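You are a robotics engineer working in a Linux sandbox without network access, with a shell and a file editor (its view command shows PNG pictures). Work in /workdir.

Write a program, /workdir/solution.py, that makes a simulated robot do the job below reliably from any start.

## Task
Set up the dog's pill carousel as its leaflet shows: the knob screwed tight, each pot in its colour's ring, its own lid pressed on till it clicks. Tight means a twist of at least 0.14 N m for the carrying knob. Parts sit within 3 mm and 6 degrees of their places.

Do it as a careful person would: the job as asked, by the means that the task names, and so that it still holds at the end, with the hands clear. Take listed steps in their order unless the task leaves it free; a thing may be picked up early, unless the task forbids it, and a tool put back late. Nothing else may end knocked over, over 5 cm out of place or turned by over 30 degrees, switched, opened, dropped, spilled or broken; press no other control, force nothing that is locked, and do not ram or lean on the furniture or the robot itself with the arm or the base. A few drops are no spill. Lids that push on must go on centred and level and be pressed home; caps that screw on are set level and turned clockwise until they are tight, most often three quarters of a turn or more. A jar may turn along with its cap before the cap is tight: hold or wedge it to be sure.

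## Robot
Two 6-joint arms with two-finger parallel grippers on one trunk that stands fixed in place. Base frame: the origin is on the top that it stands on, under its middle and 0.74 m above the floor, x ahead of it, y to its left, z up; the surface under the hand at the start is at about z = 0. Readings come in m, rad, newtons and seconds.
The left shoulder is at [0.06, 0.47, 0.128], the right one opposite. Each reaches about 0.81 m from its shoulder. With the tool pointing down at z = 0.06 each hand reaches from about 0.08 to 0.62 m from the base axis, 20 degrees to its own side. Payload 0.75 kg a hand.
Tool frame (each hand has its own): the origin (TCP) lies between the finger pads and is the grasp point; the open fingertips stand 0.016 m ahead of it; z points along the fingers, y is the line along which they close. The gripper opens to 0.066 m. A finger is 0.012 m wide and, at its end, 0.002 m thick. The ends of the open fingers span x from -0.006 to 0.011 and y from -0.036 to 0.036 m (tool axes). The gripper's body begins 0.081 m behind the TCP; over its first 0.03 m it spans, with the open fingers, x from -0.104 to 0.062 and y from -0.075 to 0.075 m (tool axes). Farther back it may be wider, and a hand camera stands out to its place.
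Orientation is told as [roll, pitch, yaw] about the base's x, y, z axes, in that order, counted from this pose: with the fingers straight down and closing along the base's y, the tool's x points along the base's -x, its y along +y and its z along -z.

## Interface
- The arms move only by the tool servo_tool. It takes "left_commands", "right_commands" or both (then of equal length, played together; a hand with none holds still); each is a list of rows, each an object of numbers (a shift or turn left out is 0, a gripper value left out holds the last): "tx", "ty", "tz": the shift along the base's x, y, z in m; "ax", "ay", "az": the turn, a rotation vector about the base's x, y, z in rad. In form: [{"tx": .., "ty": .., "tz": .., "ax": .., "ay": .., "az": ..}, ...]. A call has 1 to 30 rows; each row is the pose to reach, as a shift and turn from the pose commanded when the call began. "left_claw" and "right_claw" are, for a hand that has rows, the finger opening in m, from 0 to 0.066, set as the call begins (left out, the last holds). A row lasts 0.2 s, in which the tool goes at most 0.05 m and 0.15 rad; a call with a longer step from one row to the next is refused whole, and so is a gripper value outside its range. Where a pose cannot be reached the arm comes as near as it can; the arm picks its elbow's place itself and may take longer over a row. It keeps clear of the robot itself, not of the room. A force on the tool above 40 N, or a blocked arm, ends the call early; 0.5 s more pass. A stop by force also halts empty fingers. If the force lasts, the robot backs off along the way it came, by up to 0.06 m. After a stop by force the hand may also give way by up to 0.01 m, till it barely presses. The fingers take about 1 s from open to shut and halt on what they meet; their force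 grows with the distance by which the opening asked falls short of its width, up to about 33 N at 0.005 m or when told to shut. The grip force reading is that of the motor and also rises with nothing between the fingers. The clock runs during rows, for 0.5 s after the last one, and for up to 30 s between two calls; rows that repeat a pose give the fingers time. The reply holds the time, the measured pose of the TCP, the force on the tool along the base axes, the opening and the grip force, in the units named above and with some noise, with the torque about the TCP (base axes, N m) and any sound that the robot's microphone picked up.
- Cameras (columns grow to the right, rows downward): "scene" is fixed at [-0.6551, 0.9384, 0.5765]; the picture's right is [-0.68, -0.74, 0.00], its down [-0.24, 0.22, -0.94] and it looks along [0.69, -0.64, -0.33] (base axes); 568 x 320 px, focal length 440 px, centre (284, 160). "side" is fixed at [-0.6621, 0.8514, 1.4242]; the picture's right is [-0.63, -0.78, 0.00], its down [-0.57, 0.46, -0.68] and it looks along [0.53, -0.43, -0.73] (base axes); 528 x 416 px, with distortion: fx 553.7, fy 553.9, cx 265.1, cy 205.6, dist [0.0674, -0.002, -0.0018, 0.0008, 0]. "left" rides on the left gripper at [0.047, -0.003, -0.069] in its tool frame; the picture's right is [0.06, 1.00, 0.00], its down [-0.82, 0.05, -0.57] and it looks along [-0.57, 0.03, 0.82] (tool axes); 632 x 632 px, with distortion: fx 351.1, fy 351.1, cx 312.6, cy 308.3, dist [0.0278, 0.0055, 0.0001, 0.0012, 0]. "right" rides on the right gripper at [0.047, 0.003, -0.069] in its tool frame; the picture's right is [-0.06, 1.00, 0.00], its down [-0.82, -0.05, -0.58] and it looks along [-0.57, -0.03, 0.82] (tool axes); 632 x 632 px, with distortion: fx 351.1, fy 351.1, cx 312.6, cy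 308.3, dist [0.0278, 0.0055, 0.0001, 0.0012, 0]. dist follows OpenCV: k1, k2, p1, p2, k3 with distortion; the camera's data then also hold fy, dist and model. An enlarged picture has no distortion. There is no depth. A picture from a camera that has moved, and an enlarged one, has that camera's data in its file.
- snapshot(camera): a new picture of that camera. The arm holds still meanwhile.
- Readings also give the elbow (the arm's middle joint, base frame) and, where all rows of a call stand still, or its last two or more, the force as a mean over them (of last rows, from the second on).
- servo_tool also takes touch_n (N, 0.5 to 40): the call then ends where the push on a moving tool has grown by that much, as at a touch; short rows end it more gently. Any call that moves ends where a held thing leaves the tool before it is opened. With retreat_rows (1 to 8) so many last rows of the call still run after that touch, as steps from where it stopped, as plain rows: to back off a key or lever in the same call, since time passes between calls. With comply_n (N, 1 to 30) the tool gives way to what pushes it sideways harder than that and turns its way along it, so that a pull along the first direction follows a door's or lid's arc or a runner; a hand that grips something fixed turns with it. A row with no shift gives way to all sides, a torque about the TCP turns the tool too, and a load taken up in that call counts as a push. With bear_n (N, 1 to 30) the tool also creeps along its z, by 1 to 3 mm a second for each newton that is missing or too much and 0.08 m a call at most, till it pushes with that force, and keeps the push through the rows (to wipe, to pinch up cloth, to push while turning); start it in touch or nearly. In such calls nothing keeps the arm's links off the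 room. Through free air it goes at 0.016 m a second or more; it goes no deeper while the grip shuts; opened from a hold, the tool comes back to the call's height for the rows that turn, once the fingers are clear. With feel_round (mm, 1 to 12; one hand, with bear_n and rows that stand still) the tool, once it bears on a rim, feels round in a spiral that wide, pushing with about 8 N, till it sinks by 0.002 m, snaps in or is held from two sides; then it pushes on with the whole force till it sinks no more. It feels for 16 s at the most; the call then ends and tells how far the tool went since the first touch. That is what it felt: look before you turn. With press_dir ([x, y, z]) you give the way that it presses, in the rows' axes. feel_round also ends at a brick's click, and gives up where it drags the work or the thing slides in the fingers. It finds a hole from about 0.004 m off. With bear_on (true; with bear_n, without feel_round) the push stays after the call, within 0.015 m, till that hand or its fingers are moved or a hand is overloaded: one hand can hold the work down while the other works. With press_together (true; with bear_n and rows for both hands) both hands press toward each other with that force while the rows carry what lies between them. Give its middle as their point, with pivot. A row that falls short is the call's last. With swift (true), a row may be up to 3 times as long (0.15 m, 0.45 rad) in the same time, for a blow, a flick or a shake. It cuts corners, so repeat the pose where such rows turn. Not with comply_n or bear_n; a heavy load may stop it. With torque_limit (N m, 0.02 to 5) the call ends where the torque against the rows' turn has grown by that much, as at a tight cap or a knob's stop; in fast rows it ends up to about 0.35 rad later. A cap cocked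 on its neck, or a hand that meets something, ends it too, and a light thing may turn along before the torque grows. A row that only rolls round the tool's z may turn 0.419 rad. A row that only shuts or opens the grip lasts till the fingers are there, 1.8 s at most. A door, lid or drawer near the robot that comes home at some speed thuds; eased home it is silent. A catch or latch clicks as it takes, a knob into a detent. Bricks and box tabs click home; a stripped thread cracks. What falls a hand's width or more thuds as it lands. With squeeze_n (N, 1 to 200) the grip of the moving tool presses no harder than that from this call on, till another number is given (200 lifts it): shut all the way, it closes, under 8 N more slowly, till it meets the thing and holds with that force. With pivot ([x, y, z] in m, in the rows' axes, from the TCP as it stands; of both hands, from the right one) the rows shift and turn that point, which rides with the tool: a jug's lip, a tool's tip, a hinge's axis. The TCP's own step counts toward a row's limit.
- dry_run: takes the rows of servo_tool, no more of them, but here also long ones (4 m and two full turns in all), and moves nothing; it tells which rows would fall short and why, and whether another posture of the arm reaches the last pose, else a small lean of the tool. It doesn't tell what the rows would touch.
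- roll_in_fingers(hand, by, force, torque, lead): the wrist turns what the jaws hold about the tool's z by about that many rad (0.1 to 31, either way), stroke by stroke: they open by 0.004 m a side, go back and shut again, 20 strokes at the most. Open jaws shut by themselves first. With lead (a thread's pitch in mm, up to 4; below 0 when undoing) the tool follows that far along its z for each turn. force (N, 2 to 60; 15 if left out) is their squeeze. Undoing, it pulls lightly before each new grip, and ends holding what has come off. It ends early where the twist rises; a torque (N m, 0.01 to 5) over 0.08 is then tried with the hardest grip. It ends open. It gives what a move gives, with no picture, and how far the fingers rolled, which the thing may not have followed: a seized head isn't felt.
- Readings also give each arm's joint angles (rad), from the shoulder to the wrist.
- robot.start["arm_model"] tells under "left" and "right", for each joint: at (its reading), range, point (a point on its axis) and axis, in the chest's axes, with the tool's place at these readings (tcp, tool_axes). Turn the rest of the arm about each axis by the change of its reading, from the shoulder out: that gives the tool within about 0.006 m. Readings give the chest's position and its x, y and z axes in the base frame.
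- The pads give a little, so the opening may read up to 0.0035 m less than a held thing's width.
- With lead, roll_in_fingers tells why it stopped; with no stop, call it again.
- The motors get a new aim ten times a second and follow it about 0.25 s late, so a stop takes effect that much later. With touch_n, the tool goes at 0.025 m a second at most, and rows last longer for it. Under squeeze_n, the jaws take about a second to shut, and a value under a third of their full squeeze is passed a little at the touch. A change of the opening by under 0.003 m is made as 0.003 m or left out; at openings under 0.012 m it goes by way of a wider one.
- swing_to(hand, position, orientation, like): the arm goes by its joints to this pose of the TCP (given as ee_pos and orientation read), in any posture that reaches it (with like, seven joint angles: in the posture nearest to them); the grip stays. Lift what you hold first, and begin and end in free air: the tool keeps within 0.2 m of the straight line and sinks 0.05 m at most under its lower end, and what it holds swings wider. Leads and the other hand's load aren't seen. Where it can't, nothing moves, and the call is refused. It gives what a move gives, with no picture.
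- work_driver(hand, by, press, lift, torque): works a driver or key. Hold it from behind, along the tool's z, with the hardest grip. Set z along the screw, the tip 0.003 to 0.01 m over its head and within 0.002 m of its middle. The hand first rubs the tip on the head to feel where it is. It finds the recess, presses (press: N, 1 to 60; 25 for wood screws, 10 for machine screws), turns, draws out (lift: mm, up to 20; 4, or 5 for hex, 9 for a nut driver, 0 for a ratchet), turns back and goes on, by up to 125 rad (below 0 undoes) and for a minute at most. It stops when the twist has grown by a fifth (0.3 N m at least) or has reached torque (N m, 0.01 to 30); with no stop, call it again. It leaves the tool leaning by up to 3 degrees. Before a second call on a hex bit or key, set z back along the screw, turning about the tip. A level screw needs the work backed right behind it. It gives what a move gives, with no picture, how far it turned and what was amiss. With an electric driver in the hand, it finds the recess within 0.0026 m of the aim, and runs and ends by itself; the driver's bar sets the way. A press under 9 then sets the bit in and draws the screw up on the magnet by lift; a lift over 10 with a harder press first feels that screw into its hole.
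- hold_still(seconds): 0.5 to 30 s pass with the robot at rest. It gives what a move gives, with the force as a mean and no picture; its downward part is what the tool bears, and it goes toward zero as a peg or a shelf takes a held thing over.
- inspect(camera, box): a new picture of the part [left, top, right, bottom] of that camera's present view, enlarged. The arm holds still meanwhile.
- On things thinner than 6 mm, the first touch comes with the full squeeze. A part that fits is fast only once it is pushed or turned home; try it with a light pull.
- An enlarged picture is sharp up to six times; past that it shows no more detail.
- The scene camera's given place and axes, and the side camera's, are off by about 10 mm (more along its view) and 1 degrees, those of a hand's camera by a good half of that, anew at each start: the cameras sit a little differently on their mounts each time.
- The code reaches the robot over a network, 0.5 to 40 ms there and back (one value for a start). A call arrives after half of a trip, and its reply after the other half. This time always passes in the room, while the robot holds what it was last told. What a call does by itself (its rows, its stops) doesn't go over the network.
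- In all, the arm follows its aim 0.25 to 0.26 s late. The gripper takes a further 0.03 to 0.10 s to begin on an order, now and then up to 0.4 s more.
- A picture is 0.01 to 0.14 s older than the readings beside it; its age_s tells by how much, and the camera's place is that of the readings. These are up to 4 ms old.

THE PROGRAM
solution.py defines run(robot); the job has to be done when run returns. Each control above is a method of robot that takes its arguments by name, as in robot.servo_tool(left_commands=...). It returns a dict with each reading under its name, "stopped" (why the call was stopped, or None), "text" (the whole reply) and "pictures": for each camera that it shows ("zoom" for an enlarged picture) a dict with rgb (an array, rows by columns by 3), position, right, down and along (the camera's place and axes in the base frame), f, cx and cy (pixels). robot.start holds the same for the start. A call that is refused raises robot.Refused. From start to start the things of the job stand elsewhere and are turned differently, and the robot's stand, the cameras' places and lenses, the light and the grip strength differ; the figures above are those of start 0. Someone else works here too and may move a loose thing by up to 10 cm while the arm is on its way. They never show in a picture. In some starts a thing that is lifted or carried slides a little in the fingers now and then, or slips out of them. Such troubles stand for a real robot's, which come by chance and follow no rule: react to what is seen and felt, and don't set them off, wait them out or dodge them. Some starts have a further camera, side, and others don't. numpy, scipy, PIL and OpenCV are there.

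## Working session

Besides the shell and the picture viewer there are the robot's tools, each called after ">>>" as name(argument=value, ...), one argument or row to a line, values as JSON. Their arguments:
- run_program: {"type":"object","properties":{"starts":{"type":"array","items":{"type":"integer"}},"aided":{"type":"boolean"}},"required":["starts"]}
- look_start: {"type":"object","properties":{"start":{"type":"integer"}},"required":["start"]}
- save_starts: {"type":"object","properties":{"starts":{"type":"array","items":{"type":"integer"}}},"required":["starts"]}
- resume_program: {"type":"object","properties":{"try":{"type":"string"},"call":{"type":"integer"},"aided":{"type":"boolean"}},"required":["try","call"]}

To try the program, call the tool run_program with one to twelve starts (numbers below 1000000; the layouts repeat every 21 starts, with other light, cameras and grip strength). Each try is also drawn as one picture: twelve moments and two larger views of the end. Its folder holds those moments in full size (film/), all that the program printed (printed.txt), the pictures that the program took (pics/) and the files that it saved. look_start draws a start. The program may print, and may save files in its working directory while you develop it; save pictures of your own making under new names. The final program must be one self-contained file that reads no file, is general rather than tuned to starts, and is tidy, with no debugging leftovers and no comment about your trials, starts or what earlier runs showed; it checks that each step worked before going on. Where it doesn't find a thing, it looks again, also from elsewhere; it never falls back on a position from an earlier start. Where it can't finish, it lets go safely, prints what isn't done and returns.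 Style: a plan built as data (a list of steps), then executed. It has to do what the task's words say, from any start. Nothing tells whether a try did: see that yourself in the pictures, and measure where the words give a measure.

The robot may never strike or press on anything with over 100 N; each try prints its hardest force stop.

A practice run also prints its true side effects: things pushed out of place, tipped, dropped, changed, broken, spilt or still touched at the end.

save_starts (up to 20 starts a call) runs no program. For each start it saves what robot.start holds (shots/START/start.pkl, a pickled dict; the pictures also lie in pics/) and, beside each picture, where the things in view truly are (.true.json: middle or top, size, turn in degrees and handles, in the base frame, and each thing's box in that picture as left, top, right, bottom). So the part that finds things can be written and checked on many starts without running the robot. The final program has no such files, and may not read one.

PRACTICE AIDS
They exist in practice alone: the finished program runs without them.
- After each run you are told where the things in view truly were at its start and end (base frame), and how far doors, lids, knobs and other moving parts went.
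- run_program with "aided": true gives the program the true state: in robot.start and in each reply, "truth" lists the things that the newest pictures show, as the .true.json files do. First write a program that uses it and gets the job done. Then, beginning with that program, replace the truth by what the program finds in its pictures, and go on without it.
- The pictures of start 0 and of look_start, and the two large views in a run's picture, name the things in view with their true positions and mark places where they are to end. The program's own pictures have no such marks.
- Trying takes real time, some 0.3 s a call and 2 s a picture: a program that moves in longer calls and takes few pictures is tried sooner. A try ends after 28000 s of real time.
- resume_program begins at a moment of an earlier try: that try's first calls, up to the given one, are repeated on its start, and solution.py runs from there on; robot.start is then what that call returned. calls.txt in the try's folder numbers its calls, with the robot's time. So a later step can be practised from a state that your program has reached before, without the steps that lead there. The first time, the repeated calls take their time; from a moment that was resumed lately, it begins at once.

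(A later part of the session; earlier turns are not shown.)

View /workdir/dev/t.png

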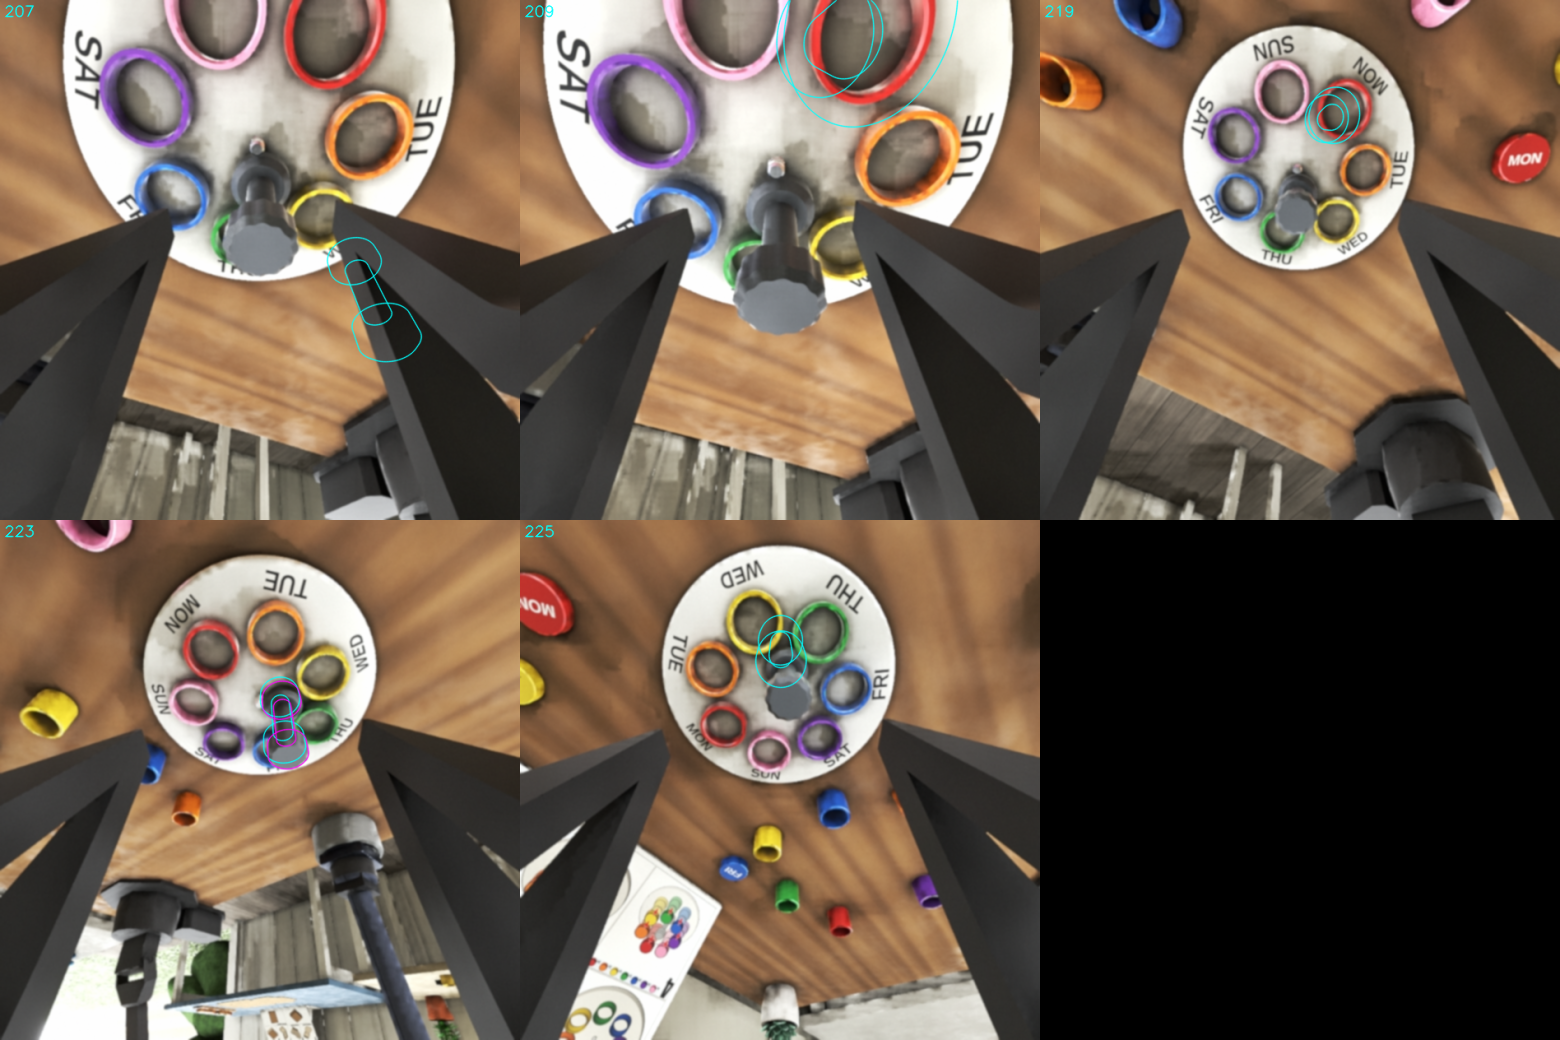

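```bash
cd /workdir && md5sum solution.py dev/solution_039_final.py && ls && ls dev | head -100 && wc -l src/* solution.py
```

```text
6f7381174f0e010a9e983261baf4c6e7  solution.py
6f7381174f0e010a9e983261baf4c6e7  dev/solution_039_final.py
dev
pics
runs
shots
solution.py
src
src_bak_019
src_bak_027
src_bak_029
src_bak_033
src_bak_034
src_bak_035b
src_bak_037
src_bak_038
start0
__pycache__
a.txt
b.txt
bench0.py
bench1.py
bench2.py
build.py
c115.py
c137.py
c138.py
c138b.py
c138c.py
cache_a1fb8993.pkl
cases.pkl
coll.py
colstat.py
core.py
crop.py
crops.pkl
crops.py
crops2.py
dry1.py
dry2.py
dry3.py
dry4.py
dry5.py
dry6.py
dry7.py
dry8.py
e1.py
e2.py
e30.py
e31.py
e32.py
e33.py
ed.py
ends.pkl
ends.py
ends2.py
ends3.py
ends4.py
ends5.py
ends6.pkl
ends6.py
ends7.py
fitbase0.py
fl.py
flip.py
fr.py
fr2.py
hooks.py
hues.py
inject.py
ins.py
ins2.py
k115.py
k3.py
k4.py
keys.py
kin0.py
knob_state.pkl
lay2.py
lay3.py
layouts.png
layouts.py
leads.py
lib0.py
m24.txt
m39.txt
m_left.png
m_right.png
m_scene.png
m_side.png
mm.sh
mo
mock.py
model0.py
mont.py
o.png
ov.py
p2_old.py
parts0.py
pinkh.py
pinks.py
plansim.py
plot.py
poses0.pkl
poses0.py
pp.py
pr.py
ps1.txt
ps2.txt
rebuild.py
recall.py
recall_after.txt
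recall_before.txt
rolled.py
show.py
solution_034.py
solution_037_final.py
   224 src/p1_head.py
   289 src/p2_vision.py
   338 src/p3_arm.py
   234 src/p4_bench.py
   209 src/p5_job.py
   279 src/p6_hands.py
   369 src/p7_steps.py
  1884 solution.py
  3826 total
```

```bash
cd /workdir && diff -ru src_bak_038 src | head -200
```

```text
diff -ru src_bak_038/p2_vision.py src/p2_vision.py
--- src_bak_038/p2_vision.py	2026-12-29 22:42:45.821297721 +0000
+++ src/p2_vision.py	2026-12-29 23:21:23.280242026 +0000
@@ -227,6 +227,24 @@
                 yield from (raised(lying("knob", spots[i, j], yaws[way[i, j]] + flip), floor) for flip in (0, np.pi))
             cv2.circle(best, (j, i), half, 0, -1)
 
+    def search_standing_knob(self, floor):
+        """The poses round the middle of a floor, given by its pose, at which a standing knob best matches dark grey."""
+        cells = np.stack(np.meshgrid(*[np.arange(-BASE_RADIUS, BASE_RADIUS, 0.003)] * 2, [0.0]), -1).reshape(-1, 1, 3)
+        heights, radii = np.vstack(SHAPES["knob"]).T
+        levels = np.linspace(0.005, HEIGHT["knob"], 16)
+        axes = placed(floor, cells + np.outer(levels, UP))
+        across = np.cross(axes - self.pose[:3, 3], UP)
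+        across *= np.interp(levels, heights, radii)[:, None] / norm(across, axis=2, keepdims=True)
+        dark = (self.masks["grey"] > self.fingers) * (1 - self.value)
+        inside, left, right = (np.mean([self.sample(dark, self.pixels(axes + k * across)) for k in offsets], (0, 2))
+                               for offsets in ((-0.8, 0, 0.8), (-1.3,), (1.3,)))
+        score = inside - np.maximum(left, right)
+        for _ in range(3):
+            best = cells[score.argmax(), 0]
+            if score.max() > 0.1:
+                yield floor @ pose(best)
+            score[norm(cells[:, 0] - best, axis=1) < 0.01] = 0
+
     def search_base(self):
         """The level pose at which the pattern of seven coloured rings best matches the picture."""
         cell, pad = 0.004, 16
diff -ru src_bak_038/p4_bench.py src/p4_bench.py
--- src_bak_038/p4_bench.py	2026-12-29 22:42:45.820924321 +0000
+++ src/p4_bench.py	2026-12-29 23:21:23.280457546 +0000
@@ -162,6 +162,8 @@
         for floor in (0.01, BASE_TOP, RING_TOP) if kind == "knob" else ():
             guesses = view.search_knob(floor, self.accounted_for(view, []))
             yield from (guess for guess in guesses if over_base(guess[:3, 3]))
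+        for floor in (BASE_TOP, RING_TOP) if kind == "knob" else ():
+            yield from view.search_standing_knob(raised(self.base, floor))
         for blob in self.patches(view, part):
             centre = np.argwhere(blob).mean(0)[::-1]
             spot = view.on_plane(centre, half)[0]
diff -ru src_bak_038/p6_hands.py src/p6_hands.py
--- src_bak_038/p6_hands.py	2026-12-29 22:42:45.820639551 +0000
+++ src/p6_hands.py	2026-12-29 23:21:23.279081305 +0000
@@ -210,7 +210,7 @@
         self.check_load(arm, arm.look())
 
     def check_load(self, arm, view):
-        """Measure how the part lies in the fingers."""
+        """Measure how the part lies in the fingers; tells whether that shows clearly."""
         part = arm.load
         guess, others = view.tool @ arm.in_hand, self.bench.solids([part])
         fit = view.fit(part.solids(), guess, [1e-4] * 3 + [1e-3] * 3, 0.0005, others)
@@ -218,13 +218,15 @@
         if max(fit.support, loose.support) < 0.35:
             loose = view.fit(part.solids(), guess, 3 * HELD_DOUBT, 0.01, others)
         log('  held', round(fit.support, 2), round(loose.support, 2), fit.count, (untwist(inv(guess) @ loose.pose) * 1000).round(1), arm.width)
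-        if loose.support > fit.support + 0.25:
+        slid = loose.support > fit.support + 0.25
+        if slid:
             fit = loose
             arm.in_hand = inv(view.tool) @ fit.pose
             log('  SLID')
         part.pose = view.tool @ arm.in_hand
         if not arm.holding or (fit.support < 0.15 and fit.count > 20):
             raise Trouble(f"{part} has slipped")
+        return fit.support > (0.6 if slid else 0.28) or fit.count <= 20
 
     def check_base(self, view, search=0.004, without=()):
         """Bring the base's pose up to date. It may have turned a little, but has to be about where it was."""
diff -ru src_bak_038/p7_steps.py src/p7_steps.py
--- src_bak_038/p7_steps.py	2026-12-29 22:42:45.821540192 +0000
+++ src/p7_steps.py	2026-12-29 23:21:23.279878876 +0000
@@ -77,6 +77,8 @@
                 arm.sink(7)
                 aside, above = norm((arm.pose - goal)[:2, 3]), (arm.pose - goal)[2, 3]
                 log('  rest', ((arm.pose - goal)[:3, 3] * 1000).round(1), arm.reply[arm.side + '_contact_force'])
+            if part.kind == "knob" and above < rest - 0.003:
+                raise Trouble("the knob has missed its stud")
             if (above < rest + 0.002 and aside < 0.005) or "snap" in arm.heard:
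                 return arm
             arm.slide(raised(arm.pose, entry + 0.01 - above))
@@ -84,14 +86,16 @@
 
     def line_up(self, arm, height, within, search=0.004):
         """Bring the held part that high over its seat, by eye. Returns the tool pose that seats it."""
-        view = arm.look()
-        self.check_load(arm, view)
+        part, view = arm.load, arm.look()
+        clear = self.check_load(arm, view)
+        if not clear or (part.kind == "knob" and norm((grip_on("knob", 0) @ arm.in_hand)[:3, 3]) > 0.004):
+            raise Trouble(f"{part} has slid in the fingers")
         self.check_base(view, search)
-        goal = self.aligned(arm, self.bench.base @ arm.load.seat)
+        goal = self.aligned(arm, self.bench.base @ part.seat)
         arm.settle(raised(goal, height), within, 5)
         log('  over', ((arm.pose - goal)[:3, 3] * 1000).round(1))
         if arm.miss(raised(goal, height)) > within + 0.004:
-            raise Trouble(f"{arm.load} does not get over its place")
+            raise Trouble(f"{part} does not get over its place")
         return goal
 
     def release(self, arm):
```

```bash
cd /workdir && cat src/p1_head.py src/p2_vision.py
```

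```text
"""Set up a seven-day pill carousel: screw the knob on, seat the pots, press the lids on.

The arms are soft and their readings are off by several degrees, so each arm first calibrates
itself by looking at the carousel's base. Every later grasp and insertion is then steered by
fitting the outlines of the parts, which are all solids of revolution, to the hand camera's picture.
Units are metres, radians and newtons; poses are 4 x 4 matrices.
"""
from collections import namedtuple
from contextlib import suppress
from copy import copy, deepcopy
from dataclasses import dataclass, field
from itertools import chain, groupby

import cv2
import numpy as np
from scipy.optimize import least_squares
from scipy.spatial.transform import Rotation


class Trouble(Exception):
    """A step did not go as planned."""


def cheapest(options):
    return min(options, key=lambda option: option.cost)


# ------------------------------------------------------------------------------ geometry

UP = np.array([0.0, 0.0, 1.0])
FINGERS_DOWN = np.diag([-1.0, 1.0, -1.0])
YAWS = np.arange(-np.pi, np.pi, np.pi / 18)
inv = np.linalg.inv
norm = np.linalg.norm


def turn(vector):
    return Rotation.from_rotvec(vector).as_matrix()


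def turn_vector(matrix):
    return Rotation.from_matrix(matrix).as_rotvec()


def about(axis, angle):
    """Rotation matrices about the x (0), y (1) or z (2) axis, for any array of angles."""
    i, j = (axis + 1) % 3, (axis + 2) % 3
    matrix = np.zeros(np.shape(angle) + (3, 3))
    matrix[..., axis, axis] = 1
    matrix[..., i, i] = matrix[..., j, j] = np.cos(angle)
    matrix[..., j, i] = np.sin(angle)
    matrix[..., i, j] = -np.sin(angle)
    return matrix


def pose(position=(0, 0, 0), rotation=np.eye(3)):
    matrix = np.zeros(np.broadcast_shapes(np.shape(position)[:-1], np.shape(rotation)[:-2]) + (4, 4))
    matrix[..., :3, :3], matrix[..., :3, 3], matrix[..., 3, 3] = rotation, position, 1
    return matrix


def twist(six):
    """The pose given by a shift and a rotation vector."""
    return pose(six[:3], turn(six[3:]))


def untwist(matrix):
    return np.concatenate([matrix[..., :3, 3], turn_vector(matrix[..., :3, :3])], -1)


def steps(start, goals):
    """The shifts and turns, along and about the base's axes, that lead from one pose to others."""
    return np.c_[goals[:, :3, 3] - start[:3, 3], turn_vector(goals[:, :3, :3] @ start[:3, :3].T)]


def placed(matrix, points):
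    return points @ np.swapaxes(matrix[..., :3, :3], -1, -2) + matrix[..., None, :3, 3]


def raised(matrix, height):
    return pose(UP * height) @ matrix


def unit(vector):
    return vector / norm(vector)


def heading(vector):
    return np.arctan2(vector[1], vector[0])


def swing(start, end):
    """The shortest rotation that takes one unit vector to another."""
    return Rotation.align_vectors([end], [start])[0].as_matrix()


def tilt(matrix):
    """How far a pose's z axis is from pointing up."""
    return np.arccos(np.clip(matrix[2, 2], -1, 1))


def level(matrix):
    """The nearest pose that stands upright on the table."""
    return pose(matrix[:3, 3] * [1, 1, 0], about(2, heading(matrix[:3, 0])))


def hand_axes(yaw, lean):
    """Tool axes with the fingers closing level; lean > 0 draws the tips back towards the camera's side."""
    return about(2, yaw) @ about(1, lean) @ FINGERS_DOWN


# ------------------------------------------------------------------------------ the parts

COLOURS = ("red", "orange", "yellow", "green", "blue", "purple", "pink")
# Each colour's range of hue, that range where the picture is overexposed, and its least saturation.
LOOKS = {"red": ((-12, 10), (-12, 10), 0.55), "orange": ((10, 35), (10, 50), 0.68), "yellow": ((37, 70), (50, 70), 0.5),
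         "green": ((80, 170), (80, 170), 0.35), "blue": ((200, 243), (190, 243), 0.42),
         "purple": ((248, 300), (248, 292), 0.35), "pink": ((305, 356), (292, 356), 0.21)}

# A part is a list of convex pieces, each a profile of (height, radius) from its underside up.
BASE_RADIUS, BASE_TOP, RING_TOP, RING_CIRCLE, STUD_TOP = 0.106, 0.02, 0.032, 0.061, 0.032
DISC = [(0.0054, 0.1047), (0.0067, BASE_RADIUS), (0.0182, BASE_RADIUS), (BASE_TOP, 0.1042)]
RING = [(BASE_TOP, 0.0218), (RING_TOP, 0.0218)]
FLUTED_HEAD = [(0.0575, 0.0076), (0.0634, 0.0158), (0.076, 0.0158), (0.0788, 0.013)]
SHAPES = {
    "pot": [[(0, 0.0174), (0.0006, 0.018), (0.033, 0.018), (0.034, 0.017)]],
    "lid": [[(0, 0.0212), (0.011, 0.0212), (0.0121, 0.0201)]],
    "knob": [[(0, 0.0178), (0.0096, 0.018), (0.0136, 0.014)], [(0.0136, 0.008), (0.0575, 0.008)], FLUTED_HEAD],
}
HEIGHT = {kind: pieces[-1][-1][0] for kind, pieces in SHAPES.items()}
RADIUS = {kind: max(r for piece in pieces for _, r in piece) for kind, pieces in SHAPES.items()}

Solid = namedtuple("Solid", "pose profile colour")


def ring_pose(colour):
    """Where a colour's ring is on the base; the days run clockwise."""
    angle = np.pi / 2 - COLOURS.index(colour) * 2 * np.pi / len(COLOURS)
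    return pose([RING_CIRCLE * np.cos(angle), RING_CIRCLE * np.sin(angle), 0])


def base_solids(where=np.eye(4)):
    return [Solid(where, DISC, "white")] + [Solid(where @ ring_pose(c), RING, c) for c in COLOURS]


def part_solids(kind, colour, where=np.eye(4)):
    return [Solid(where, profile, colour) for profile in SHAPES[kind]]


def shifted(matrix, solids):
    return [solid._replace(pose=matrix @ solid.pose) for solid in solids]


def bounds(solid):
    """Bottom, top and radius of the cylinder that encloses a solid."""
    return solid.profile[0][0], solid.profile[-1][0], max(r for _, r in solid.profile)


def rim_points(profile, count):
    angle = np.linspace(0, 2 * np.pi, count, endpoint=False)
    return np.vstack([np.c_[r * np.cos(angle), r * np.sin(angle), np.full(count, z)] for z, r in profile])


def distance_to(solid, points):
    """Signed distance of points from the cylinder that encloses a solid."""
    bottom, top, radius = bounds(solid)
    local = (points - solid.pose[:3, 3]) @ solid.pose[:3, :3]
    out = np.hypot(local[..., 0], local[..., 1]) - radius
    beyond = np.maximum(bottom - local[..., 2], local[..., 2] - top)
    return np.hypot(np.maximum(out, 0), np.maximum(beyond, 0)) + np.minimum(np.maximum(out, beyond), 0)


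def hides(solid, eye, points):
    """Which points lie behind or inside a solid's cylinder, as seen from the eye."""
    bottom, top, radius = bounds(solid)
    start = (eye - solid.pose[:3, 3]) @ solid.pose[:3, :3]
    ray = (points - eye) @ solid.pose[:3, :3] + 1e-12
    a, b = (ray[:, :2] ** 2).sum(1), ray[:, :2] @ start[:2]
    root = np.sqrt(np.maximum(b * b - a * (start[:2] @ start[:2] - radius ** 2), 0))
    ends = (np.array([[bottom], [top]]) - start[2]) / ray[:, 2]
    enter = np.maximum(np.maximum((-b - root) / a, ends.min(0)), 0)
    leave = np.minimum(np.minimum((-b + root) / a, ends.max(0)), 0.995)
    return enter < leave


# ------------------------------------------------------------------------------ the hand

OPEN = 0.066
TIP = np.array([0.0025, 0.0, 0.016])
# A finger's sections in the tool frame: z, least x, greatest x, thickness.
FINGER = [(0.016, -0.006, 0.011, 0.003), (-0.03, -0.014, 0.019, 0.02), (-0.081, -0.022, 0.027, 0.028)]
# Boxes in the tool frame: the gripper's body, the bracket behind it, the camera and the wrist.
HAND_BOXES = [((-0.035, -0.075, -0.111), (0.04, 0.075, -0.081)), ((-0.13, -0.025, -0.15), (-0.035, 0.025, -0.092)),
              ((0.035, -0.02, -0.111), (0.062, 0.02, -0.069)), ((-0.04, -0.04, -0.22), (0.04, 0.04, -0.111))]


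def finger_points(opening, side, depths, margins=0.0):
    """Points on one finger (side is +1 or -1) at these depths in the tool frame, with a margin at each."""
    z, *sizes = np.array(FINGER[::-1]).T
    low, high, thick = (np.interp(depths, z, size) + way * margins for size, way in zip(sizes, (-1, 1, 1)))
    return np.array([(x, side * (opening / 2 + y), depth) for depth, a, b, c in zip(depths, low, high, thick)
                     for x, y in [(a, 0), (b, 0), (a, c / 2), (b, c / 2), *((x, c) for x in np.linspace(a, b, 4))]])


def box_points(low, high):
    axes = [np.linspace(a, b, 2 + int((b - a) / 0.028)) for a, b in zip(low, high)]
    points = np.stack(np.meshgrid(*axes), -1).reshape(-1, 3)
    return points[(np.isclose(points, low) | np.isclose(points, high)).any(1)]


BODY_POINTS = np.vstack([box_points(*box) for box in HAND_BOXES])


def both_fingers(opening):
    """Points on both fingers, with a margin that grows from the tips up."""
    up = np.array([0, 0.008, 0.016, 0.026, 0.036, 0.046, 0.056, 0.066, 0.078])
    margins = np.minimum(0.06 * up + 1.6 * up ** 2, 0.008)
    return np.vstack([finger_points(opening, side, TIP[2] - up, margins) for side in (1, -1)])


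def lowest(tools, points):
    """The height of the lowest of these points of the hand, at each tool pose."""
    return placed(tools, points)[..., 2].min(-1)

# ------------------------------------------------------------------------------ seeing

Fit = namedtuple("Fit", "pose information support count")


class View:
    """A hand camera's picture, sorted by colour, with the pose from which it was taken."""

    def __init__(self, picture):
        self.focal = np.array([picture["f"], picture.get("fy", picture["f"])], float)
        self.centre = np.array([picture["cx"], picture["cy"]], float)
        self.distortion = np.array(picture.get("dist", np.zeros(5)), float)
        self.image = cv2.GaussianBlur(picture["rgb"].astype(np.float32) / 255, (0, 0), 0.7)
        self.pose = camera_pose(picture)
        self.fingers = self.explained = np.zeros(self.image.shape[:2], np.uint8)
        hue, saturation, value = cv2.split(cv2.cvtColor(self.image, cv2.COLOR_RGB2HSV))
        masks = {colour: tint(colour, hue, saturation, value) > LOOKS[colour][2] for colour in COLOURS}
        masks["table"] = (hue > 12) & (hue < 38) & (saturation > 0.3) & ~masks["orange"]
        masks["white"] = (saturation < 0.25) & (value > 0.3)
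        masks["grey"] = (saturation < 0.3) & (value > 0.06)
        self.value = value
        self.masks = {name: mask.astype(np.uint8) for name, mask in masks.items()}

    def distort(self, local):
        """Pixels of points that are given in the camera's own frame."""
        depth = np.maximum(local[..., 2], 1e-3)
        x, y = np.clip(local[..., 0] / depth, -9, 9), np.clip(local[..., 1] / depth, -9, 9)
        k1, k2, p1, p2, k3 = self.distortion
        r2 = np.minimum(x * x + y * y, 3)
        gain = 1 + r2 * (k1 + r2 * (k2 + r2 * k3))
        bent = np.stack([x * gain + 2 * p1 * x * y + p2 * (r2 + 2 * x * x),
                         y * gain + p1 * (r2 + 2 * y * y) + 2 * p2 * x * y], -1)
        return bent * self.focal + self.centre

    def local(self, points):
        return (points - self.pose[:3, 3]) @ self.pose[:3, :3]

    def pixels(self, points):
        return self.distort(self.local(points))

    def on_plane(self, pixels, height):
        """Where the rays through the pixels meet the level plane at that height."""
        matrix = np.array([[self.focal[0], 0, self.centre[0]], [0, self.focal[1], self.centre[1]], [0, 0, 1]])
        flat = cv2.undistortPoints(np.reshape(pixels, (-1, 1, 2)).astype(float), matrix, self.distortion)[:, 0]
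        rays = np.c_[flat, np.ones(len(flat))] @ self.pose[:3, :3].T
        return self.pose[:3, 3] + rays * ((height - self.pose[2, 3]) / np.minimum(rays[:, 2:], -1e-3))

    @staticmethod
    def sample(image, pixels, outside=0):
        pixels = np.asarray(pixels, np.float32)
        flat = pixels if pixels.ndim == 3 else pixels[None]
        smooth = cv2.INTER_NEAREST if image.dtype == np.uint8 else cv2.INTER_LINEAR
        values = cv2.remap(image, flat, None, smooth, borderMode=cv2.BORDER_CONSTANT, borderValue=(outside,) * 3)
        return values if pixels.ndim == 3 else values[0]

    def shows(self, points):
        """Which points are within the picture and not behind a finger."""
        return self.sample(self.fingers, self.pixels(points), outside=1) == 0

    def shadow(self, clouds, margin=0):
        """A mask of the convex hulls of these clouds of points."""
        mask = np.zeros(self.image.shape[:2], np.uint8)
        for cloud in clouds:
            local = self.local(cloud)
            local = local[local[:, 2] > 0.004]
            if len(local) > 2:
                cv2.fillConvexPoly(mask, cv2.convexHull(self.distort(local).round().astype(np.int32)), 1)
        return cv2.dilate(mask, round_kernel(margin)) if margin else mask

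    def silhouette(self, solids, margin=0):
        return self.shadow([placed(s.pose, rim_points(s.profile, 32)) for s in solids], margin)

    def outline(self, solid):
        """Points along a solid's outline, with their outward normals in the picture."""
        points = placed(solid.pose, rim_points(solid.profile, 120))
        local = self.local(points)
        ahead = local[:, 2] > 0.01
        if ahead.sum() < 30:
            return np.zeros((0, 3)), np.zeros((0, 2))
        points, flat = points[ahead], local[ahead, :2] / local[ahead, 2:] * self.focal
        hull = cv2.convexHull(flat.astype(np.float32), returnPoints=False)[:, 0]
        hull = np.r_[hull, hull[0]]
        length = np.r_[0, np.cumsum(norm(np.diff(flat[hull], axis=0), axis=1))]
        count = int(np.clip(length[-1] / 3, 24, 600))
        along = (np.arange(count) + 0.5) * length[-1] / count
        k = np.searchsorted(length, along) - 1
        share = ((along - length[k]) / (length[k + 1] - length[k]))[:, None]
        first, second = points[hull[k]], points[hull[k + 1]]
        tangent = self.pixels(second) - self.pixels(first)
        normal = np.c_[tangent[:, 1], -tangent[:, 0]] / np.maximum(norm(tangent, axis=1), 1e-9)[:, None]
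        return first * (1 - share) + second * share, normal

    def edges(self, pixels, normals, colour, reach):
        """Along each normal, the nearest edge that has this colour on its inner side only."""
        paces = np.arange(-reach - 4, reach + 4.01, 0.5)
        lines = pixels[:, None] + normals[:, None] * paces[None, :, None]
        shade = self.sample(self.image, lines)
        slope = np.pad(norm(shade[:, 2:] - shade[:, :-2], axis=2), ((0, 0), (1, 1)))
        hidden = self.sample(self.fingers, lines, outside=1)
        i = np.arange(8, len(paces) - 8)
        good = slope[:, i] >= np.maximum.reduce([slope[:, i + k] for k in range(-4, 5)])
        good &= (slope[:, i] > 0.025) & (hidden[:, i - 4] + hidden[:, i + 6] == 0)
        if colour in COLOURS:
            strength = tint(colour, *cv2.split(cv2.cvtColor(shade, cv2.COLOR_RGB2HSV)))
            inner = np.maximum(strength[:, i - 3], strength[:, i - 5])
            outer = np.minimum(strength[:, i + 4], strength[:, i + 7])
            least = LOOKS[colour][2]
            good &= (inner > np.maximum(0.6 * least, outer + 0.08)) & ((outer < least) | (reach < 4))
        else:
            inner = self.sample(self.masks[colour], lines)
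            outer = self.sample(self.masks["table"], lines) if colour == "white" else 1 - inner
            differs = outer[:, i + 4] + outer[:, i + 6] == 2
            if colour == "grey":
                differs |= shade[:, i + 4, 1] > 1.3 * shade[:, i - 4, 1]
            good &= (inner[:, i - 3] + inner[:, i - 5] > 0) & differs
        rows = np.arange(len(pixels))
        best = np.where(good, np.abs(paces[i]), np.inf).argmin(1)
        before, peak, after = (slope[rows, i[best] + k] for k in (-1, 0, 1))
        offset = paces[i[best]] + 0.25 * (before - after) / np.minimum(before - 2 * peak + after, -1e-9)
        return pixels + normals * offset[:, None], good[rows, best]

    def match(self, solids, others, reach):
        """Pair the visible outline points of the solids with edges.

        Returns the points, their normals, the edges, how many pixels off they may be, each one's share
        in the verdict (a long outline does not outvote the short ones), and how many points were visible.
        """
        pairs = [(np.zeros((0, 3)), np.zeros((0, 2)), np.zeros((0, 2)), np.zeros(0), np.zeros(0))]
        count, votes = 0, 1e-9
        for solid in solids:
            points, normals = self.outline(solid)
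            if not len(points):
                continue
            pixels = self.pixels(points)
            seen = self.sample(self.fingers, pixels + 3 * normals, outside=1) == 0
            behind = points + (points - self.pose[:3, 3]) * 2
            for other in solids + others:
                if other is not solid and other.profile != DISC:
                    alike = other.colour == solid.colour
                    seen &= ~hides(other, self.pose[:3, 3], behind if alike else points)
            if seen.any():
                rough = 0.0007 if solid.profile == FLUTED_HEAD else 0.00025
                leeway = max(1, rough * self.focal[0] / norm(points.mean(0) - self.pose[:3, 3]))
                edge, found = self.edges(pixels[seen], normals[seen], solid.colour, round(reach + leeway - 1))
                vote = min(1, 50 / seen.sum())
                pairs.append((points[seen][found], normals[seen][found], edge[found],
                              np.full(found.sum(), leeway), np.full(found.sum(), vote)))
                count, votes = count + seen.sum(), votes + vote * seen.sum()
        points, normals, edges, leeway, shares = (np.concatenate(column) for column in zip(*pairs))
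        return points, normals, edges, leeway, shares / votes, count

    def fit(self, solids, guess, doubt, search, others=()):
        """Move a body (solids in its own frame) from the guess until its outline lies on the picture's edges.

        doubt holds the guess's standard deviations along and about the body's axes, search is how far
        away (m) edges are first looked for, and others are known solids that may hide the body.
        """
        where, weight = guess, np.asarray(doubt, float) ** -2
        first = np.clip(search * self.focal[0] / norm(self.local(guess[:3, 3])), 2, 60)
        reaches = [first] + [r for r in (40, 27, 18, 12, 8, 5, 3) if r <= first] + [2, 2]
        for reach in reaches:
            points, normals, edges, leeway, shares, count = self.match(shifted(where, solids), list(others), reach)
            if len(points) < 6:
                return Fit(guess, np.zeros((6, 6)), 0.0, count)
            points, scale = placed(inv(where), points), np.maximum(leeway / 2, reach / 4)
            for _ in range(5):
                local = self.local(placed(where, points))
                miss = ((self.distort(local) - edges) * normals).sum(1)
                pull = normals * self.focal
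                pull = np.c_[pull, -(pull * local[:, :2]).sum(1) / local[:, 2]] / local[:, 2:]
                pull = pull @ self.pose[:3, :3].T @ where[:3, :3]
                jacobian = np.c_[pull, np.cross(points, pull)]
                weighted = jacobian.T / (4 * (scale ** 2 + miss ** 2))
                information = weighted @ jacobian
                slope = weighted @ miss + weight * untwist(inv(guess) @ where)
                where = where @ twist(-np.linalg.solve(information + np.diag(weight), slope))
        return Fit(where, information, shares[np.abs(miss) < leeway].sum(), count)

    def brightness(self, face, radius, others):
        """Brightness at the visible points of a circle on a face."""
        points = placed(face, rim_points([(0, radius)], 36))
        hidden = [hides(other, self.pose[:3, 3], points) for other in others]
        return self.sample(self.value, self.pixels(points))[~np.any([~self.shows(points), *hidden], 0)]

    def strokes(self, face):
        """The contrast of thin lines, such as letters, in the middle of a face; a shadow's edge has none."""
        grid = np.stack(np.meshgrid(*[np.linspace(-0.009, 0.009, 19)] * 2, [0.0]), -1)[:, :, 0]
        grey = self.sample(self.image, self.pixels(placed(face, grid))).mean(2)
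        filled, cleared = (cv2.morphologyEx(grey, way, np.ones((5, 5))) for way in (cv2.MORPH_CLOSE, cv2.MORPH_OPEN))
        return (filled - cleared).mean()

    def blobs(self, colour, ignore):
        """Filled outlines of the patches of a colour, leaving out what lies in the mask."""
        mask = cv2.morphologyEx(self.masks[colour] & (1 - (ignore | self.fingers)), cv2.MORPH_CLOSE, round_kernel(2))
        mask = cv2.morphologyEx(mask, cv2.MORPH_OPEN, round_kernel(1))
        for contour in cv2.findContours(mask, cv2.RETR_EXTERNAL, cv2.CHAIN_APPROX_SIMPLE)[0]:
            hull = cv2.convexHull(contour)
            if cv2.contourArea(contour) > 100:
                yield cv2.drawContours(np.zeros_like(mask), [contour], 0, 1, -1)
            if 100 < cv2.contourArea(contour) < 0.8 * cv2.contourArea(hull):
                yield cv2.drawContours(np.zeros_like(mask), [hull], 0, 1, -1)

    def amid_table(self, blob):
        """Whether table shows round a patch, as it does not round the leaflet's drawings."""
        around = (cv2.dilate(blob, round_kernel(9)) > cv2.dilate(blob, round_kernel(3))) & (self.fingers == 0)
        return self.masks["table"][around].sum() >= 0.3 * around.sum()

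    def search_knob(self, floor, ignore):
        """The poses on a floor at which a lying knob best matches dark grey that has something else on both sides."""
        cell, half = 0.003, 18
        xs, ys = (self.pose[axis, 3] + np.arange(-0.4, 0.4, cell) for axis in (0, 1))
        spots = np.stack(np.meshgrid(xs, ys, [floor + RADIUS["knob"]]), -1)[:, :, 0]
        dark = self.sample((self.masks["grey"] > (ignore | self.fingers)) * (1 - self.value), self.pixels(spots))
        cells = np.stack(np.meshgrid(*[np.arange(-half, half + 1) * cell] * 2), -1)
        heights, radii = np.vstack(SHAPES["knob"]).T
        yaws, scores = YAWS[:len(YAWS) // 2], []
        for yaw in yaws:
            along, across = np.moveaxis(cells @ about(2, yaw)[:2, :2], -1, 0)
            beyond = np.abs(across) - np.interp(np.abs(along) + HEIGHT["knob"] / 2, heights, radii, right=np.nan)
            zones = [beyond < 0] + [(np.abs(beyond - 0.008) < 0.004) & (side * across > 0) for side in (1, -1)]
            inside, *flanks = (cv2.filter2D(dark, -1, zone / zone.sum()) for zone in zones)
            scores.append(inside - np.maximum(*flanks))
        best, way = np.max(scores, 0), np.argmax(scores, 0)
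        for _ in range(3):
            _, score, _, (j, i) = cv2.minMaxLoc(best)
            if score > 0.2:
                yield from (raised(lying("knob", spots[i, j], yaws[way[i, j]] + flip), floor) for flip in (0, np.pi))
            cv2.circle(best, (j, i), half, 0, -1)

    def search_standing_knob(self, floor):
        """The poses round the middle of a floor, given by its pose, at which a standing knob best matches dark grey."""
        cells = np.stack(np.meshgrid(*[np.arange(-BASE_RADIUS, BASE_RADIUS, 0.003)] * 2, [0.0]), -1).reshape(-1, 1, 3)
        heights, radii = np.vstack(SHAPES["knob"]).T
        levels = np.linspace(0.005, HEIGHT["knob"], 16)
        axes = placed(floor, cells + np.outer(levels, UP))
        across = np.cross(axes - self.pose[:3, 3], UP)
        across *= np.interp(levels, heights, radii)[:, None] / norm(across, axis=2, keepdims=True)
        dark = (self.masks["grey"] > self.fingers) * (1 - self.value)
        inside, left, right = (np.mean([self.sample(dark, self.pixels(axes + k * across)) for k in offsets], (0, 2))
                               for offsets in ((-0.8, 0, 0.8), (-1.3,), (1.3,)))
        score = inside - np.maximum(left, right)
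        for _ in range(3):
            best = cells[score.argmax(), 0]
            if score.max() > 0.1:
                yield floor @ pose(best)
            score[norm(cells[:, 0] - best, axis=1) < 0.01] = 0

    def search_base(self):
        """The level pose at which the pattern of seven coloured rings best matches the picture."""
        cell, pad = 0.004, 16
        xs, ys = np.arange(-0.1, 0.7, cell), np.arange(-0.5, 0.5, cell)
        pixels = self.pixels(np.stack(np.meshgrid(xs, ys, [(BASE_TOP + RING_TOP) / 2]), -1)[:, :, 0])
        spot, disc = (round_kernel(round(r / cell)).astype(np.float32) for r in (0.024, BASE_RADIUS))
        band = round_kernel(round(0.14 / cell)).astype(np.float32) - np.pad(disc, round(0.14 / cell) - len(disc) // 2)

        def share(name, kernel):
            return cv2.filter2D(self.sample(self.masks[name], pixels).astype(np.float32), -1, kernel / kernel.sum())

        maps = {colour: np.pad(np.minimum(share(colour, spot), 0.45), pad) for colour in COLOURS}
        on_table = np.minimum(share("table", band) / 0.3, 1) * (share("table", disc) < 0.25)
        best = (-1, None)
        for yaw in np.arange(0, 2 * np.pi, 0.07):
            score = 0
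            for colour, found in maps.items():
                j, i = pad + np.round(about(2, yaw) @ ring_pose(colour)[:3, 3] / cell).astype(int)[:2]
                score = score + found[i:i + len(ys), j:j + len(xs)]
            score = score * on_table
            i, j = np.unravel_index(score.argmax(), score.shape)
            if score[i, j] > best[0]:
                best = (score[i, j], pose([xs[j], ys[i], 0], about(2, yaw)))
        return best[1] if best[0] > 0.8 else None


def tint(colour, hue, saturation, value):
    """How strongly pixels show a colour, allowing for the way in which overexposure shifts and bleaches it."""
    glare = np.clip((value - 0.92) / 0.06, 0, 1)
    low, high = (usual + glare * (bright - usual) for usual, bright in zip(*LOOKS[colour][:2]))
    return (saturation + glare * np.minimum(saturation, 0.15)) * ((hue - low) % 360 < high - low) * (value > 0.06)


def round_kernel(radius):
    return cv2.getStructuringElement(cv2.MORPH_ELLIPSE, (2 * radius + 1, 2 * radius + 1))


def camera_pose(picture):
    axes = np.c_[picture["right"], picture["down"], picture["along"]]
    return pose(picture["position"], Rotation.from_matrix(axes).as_matrix())
```

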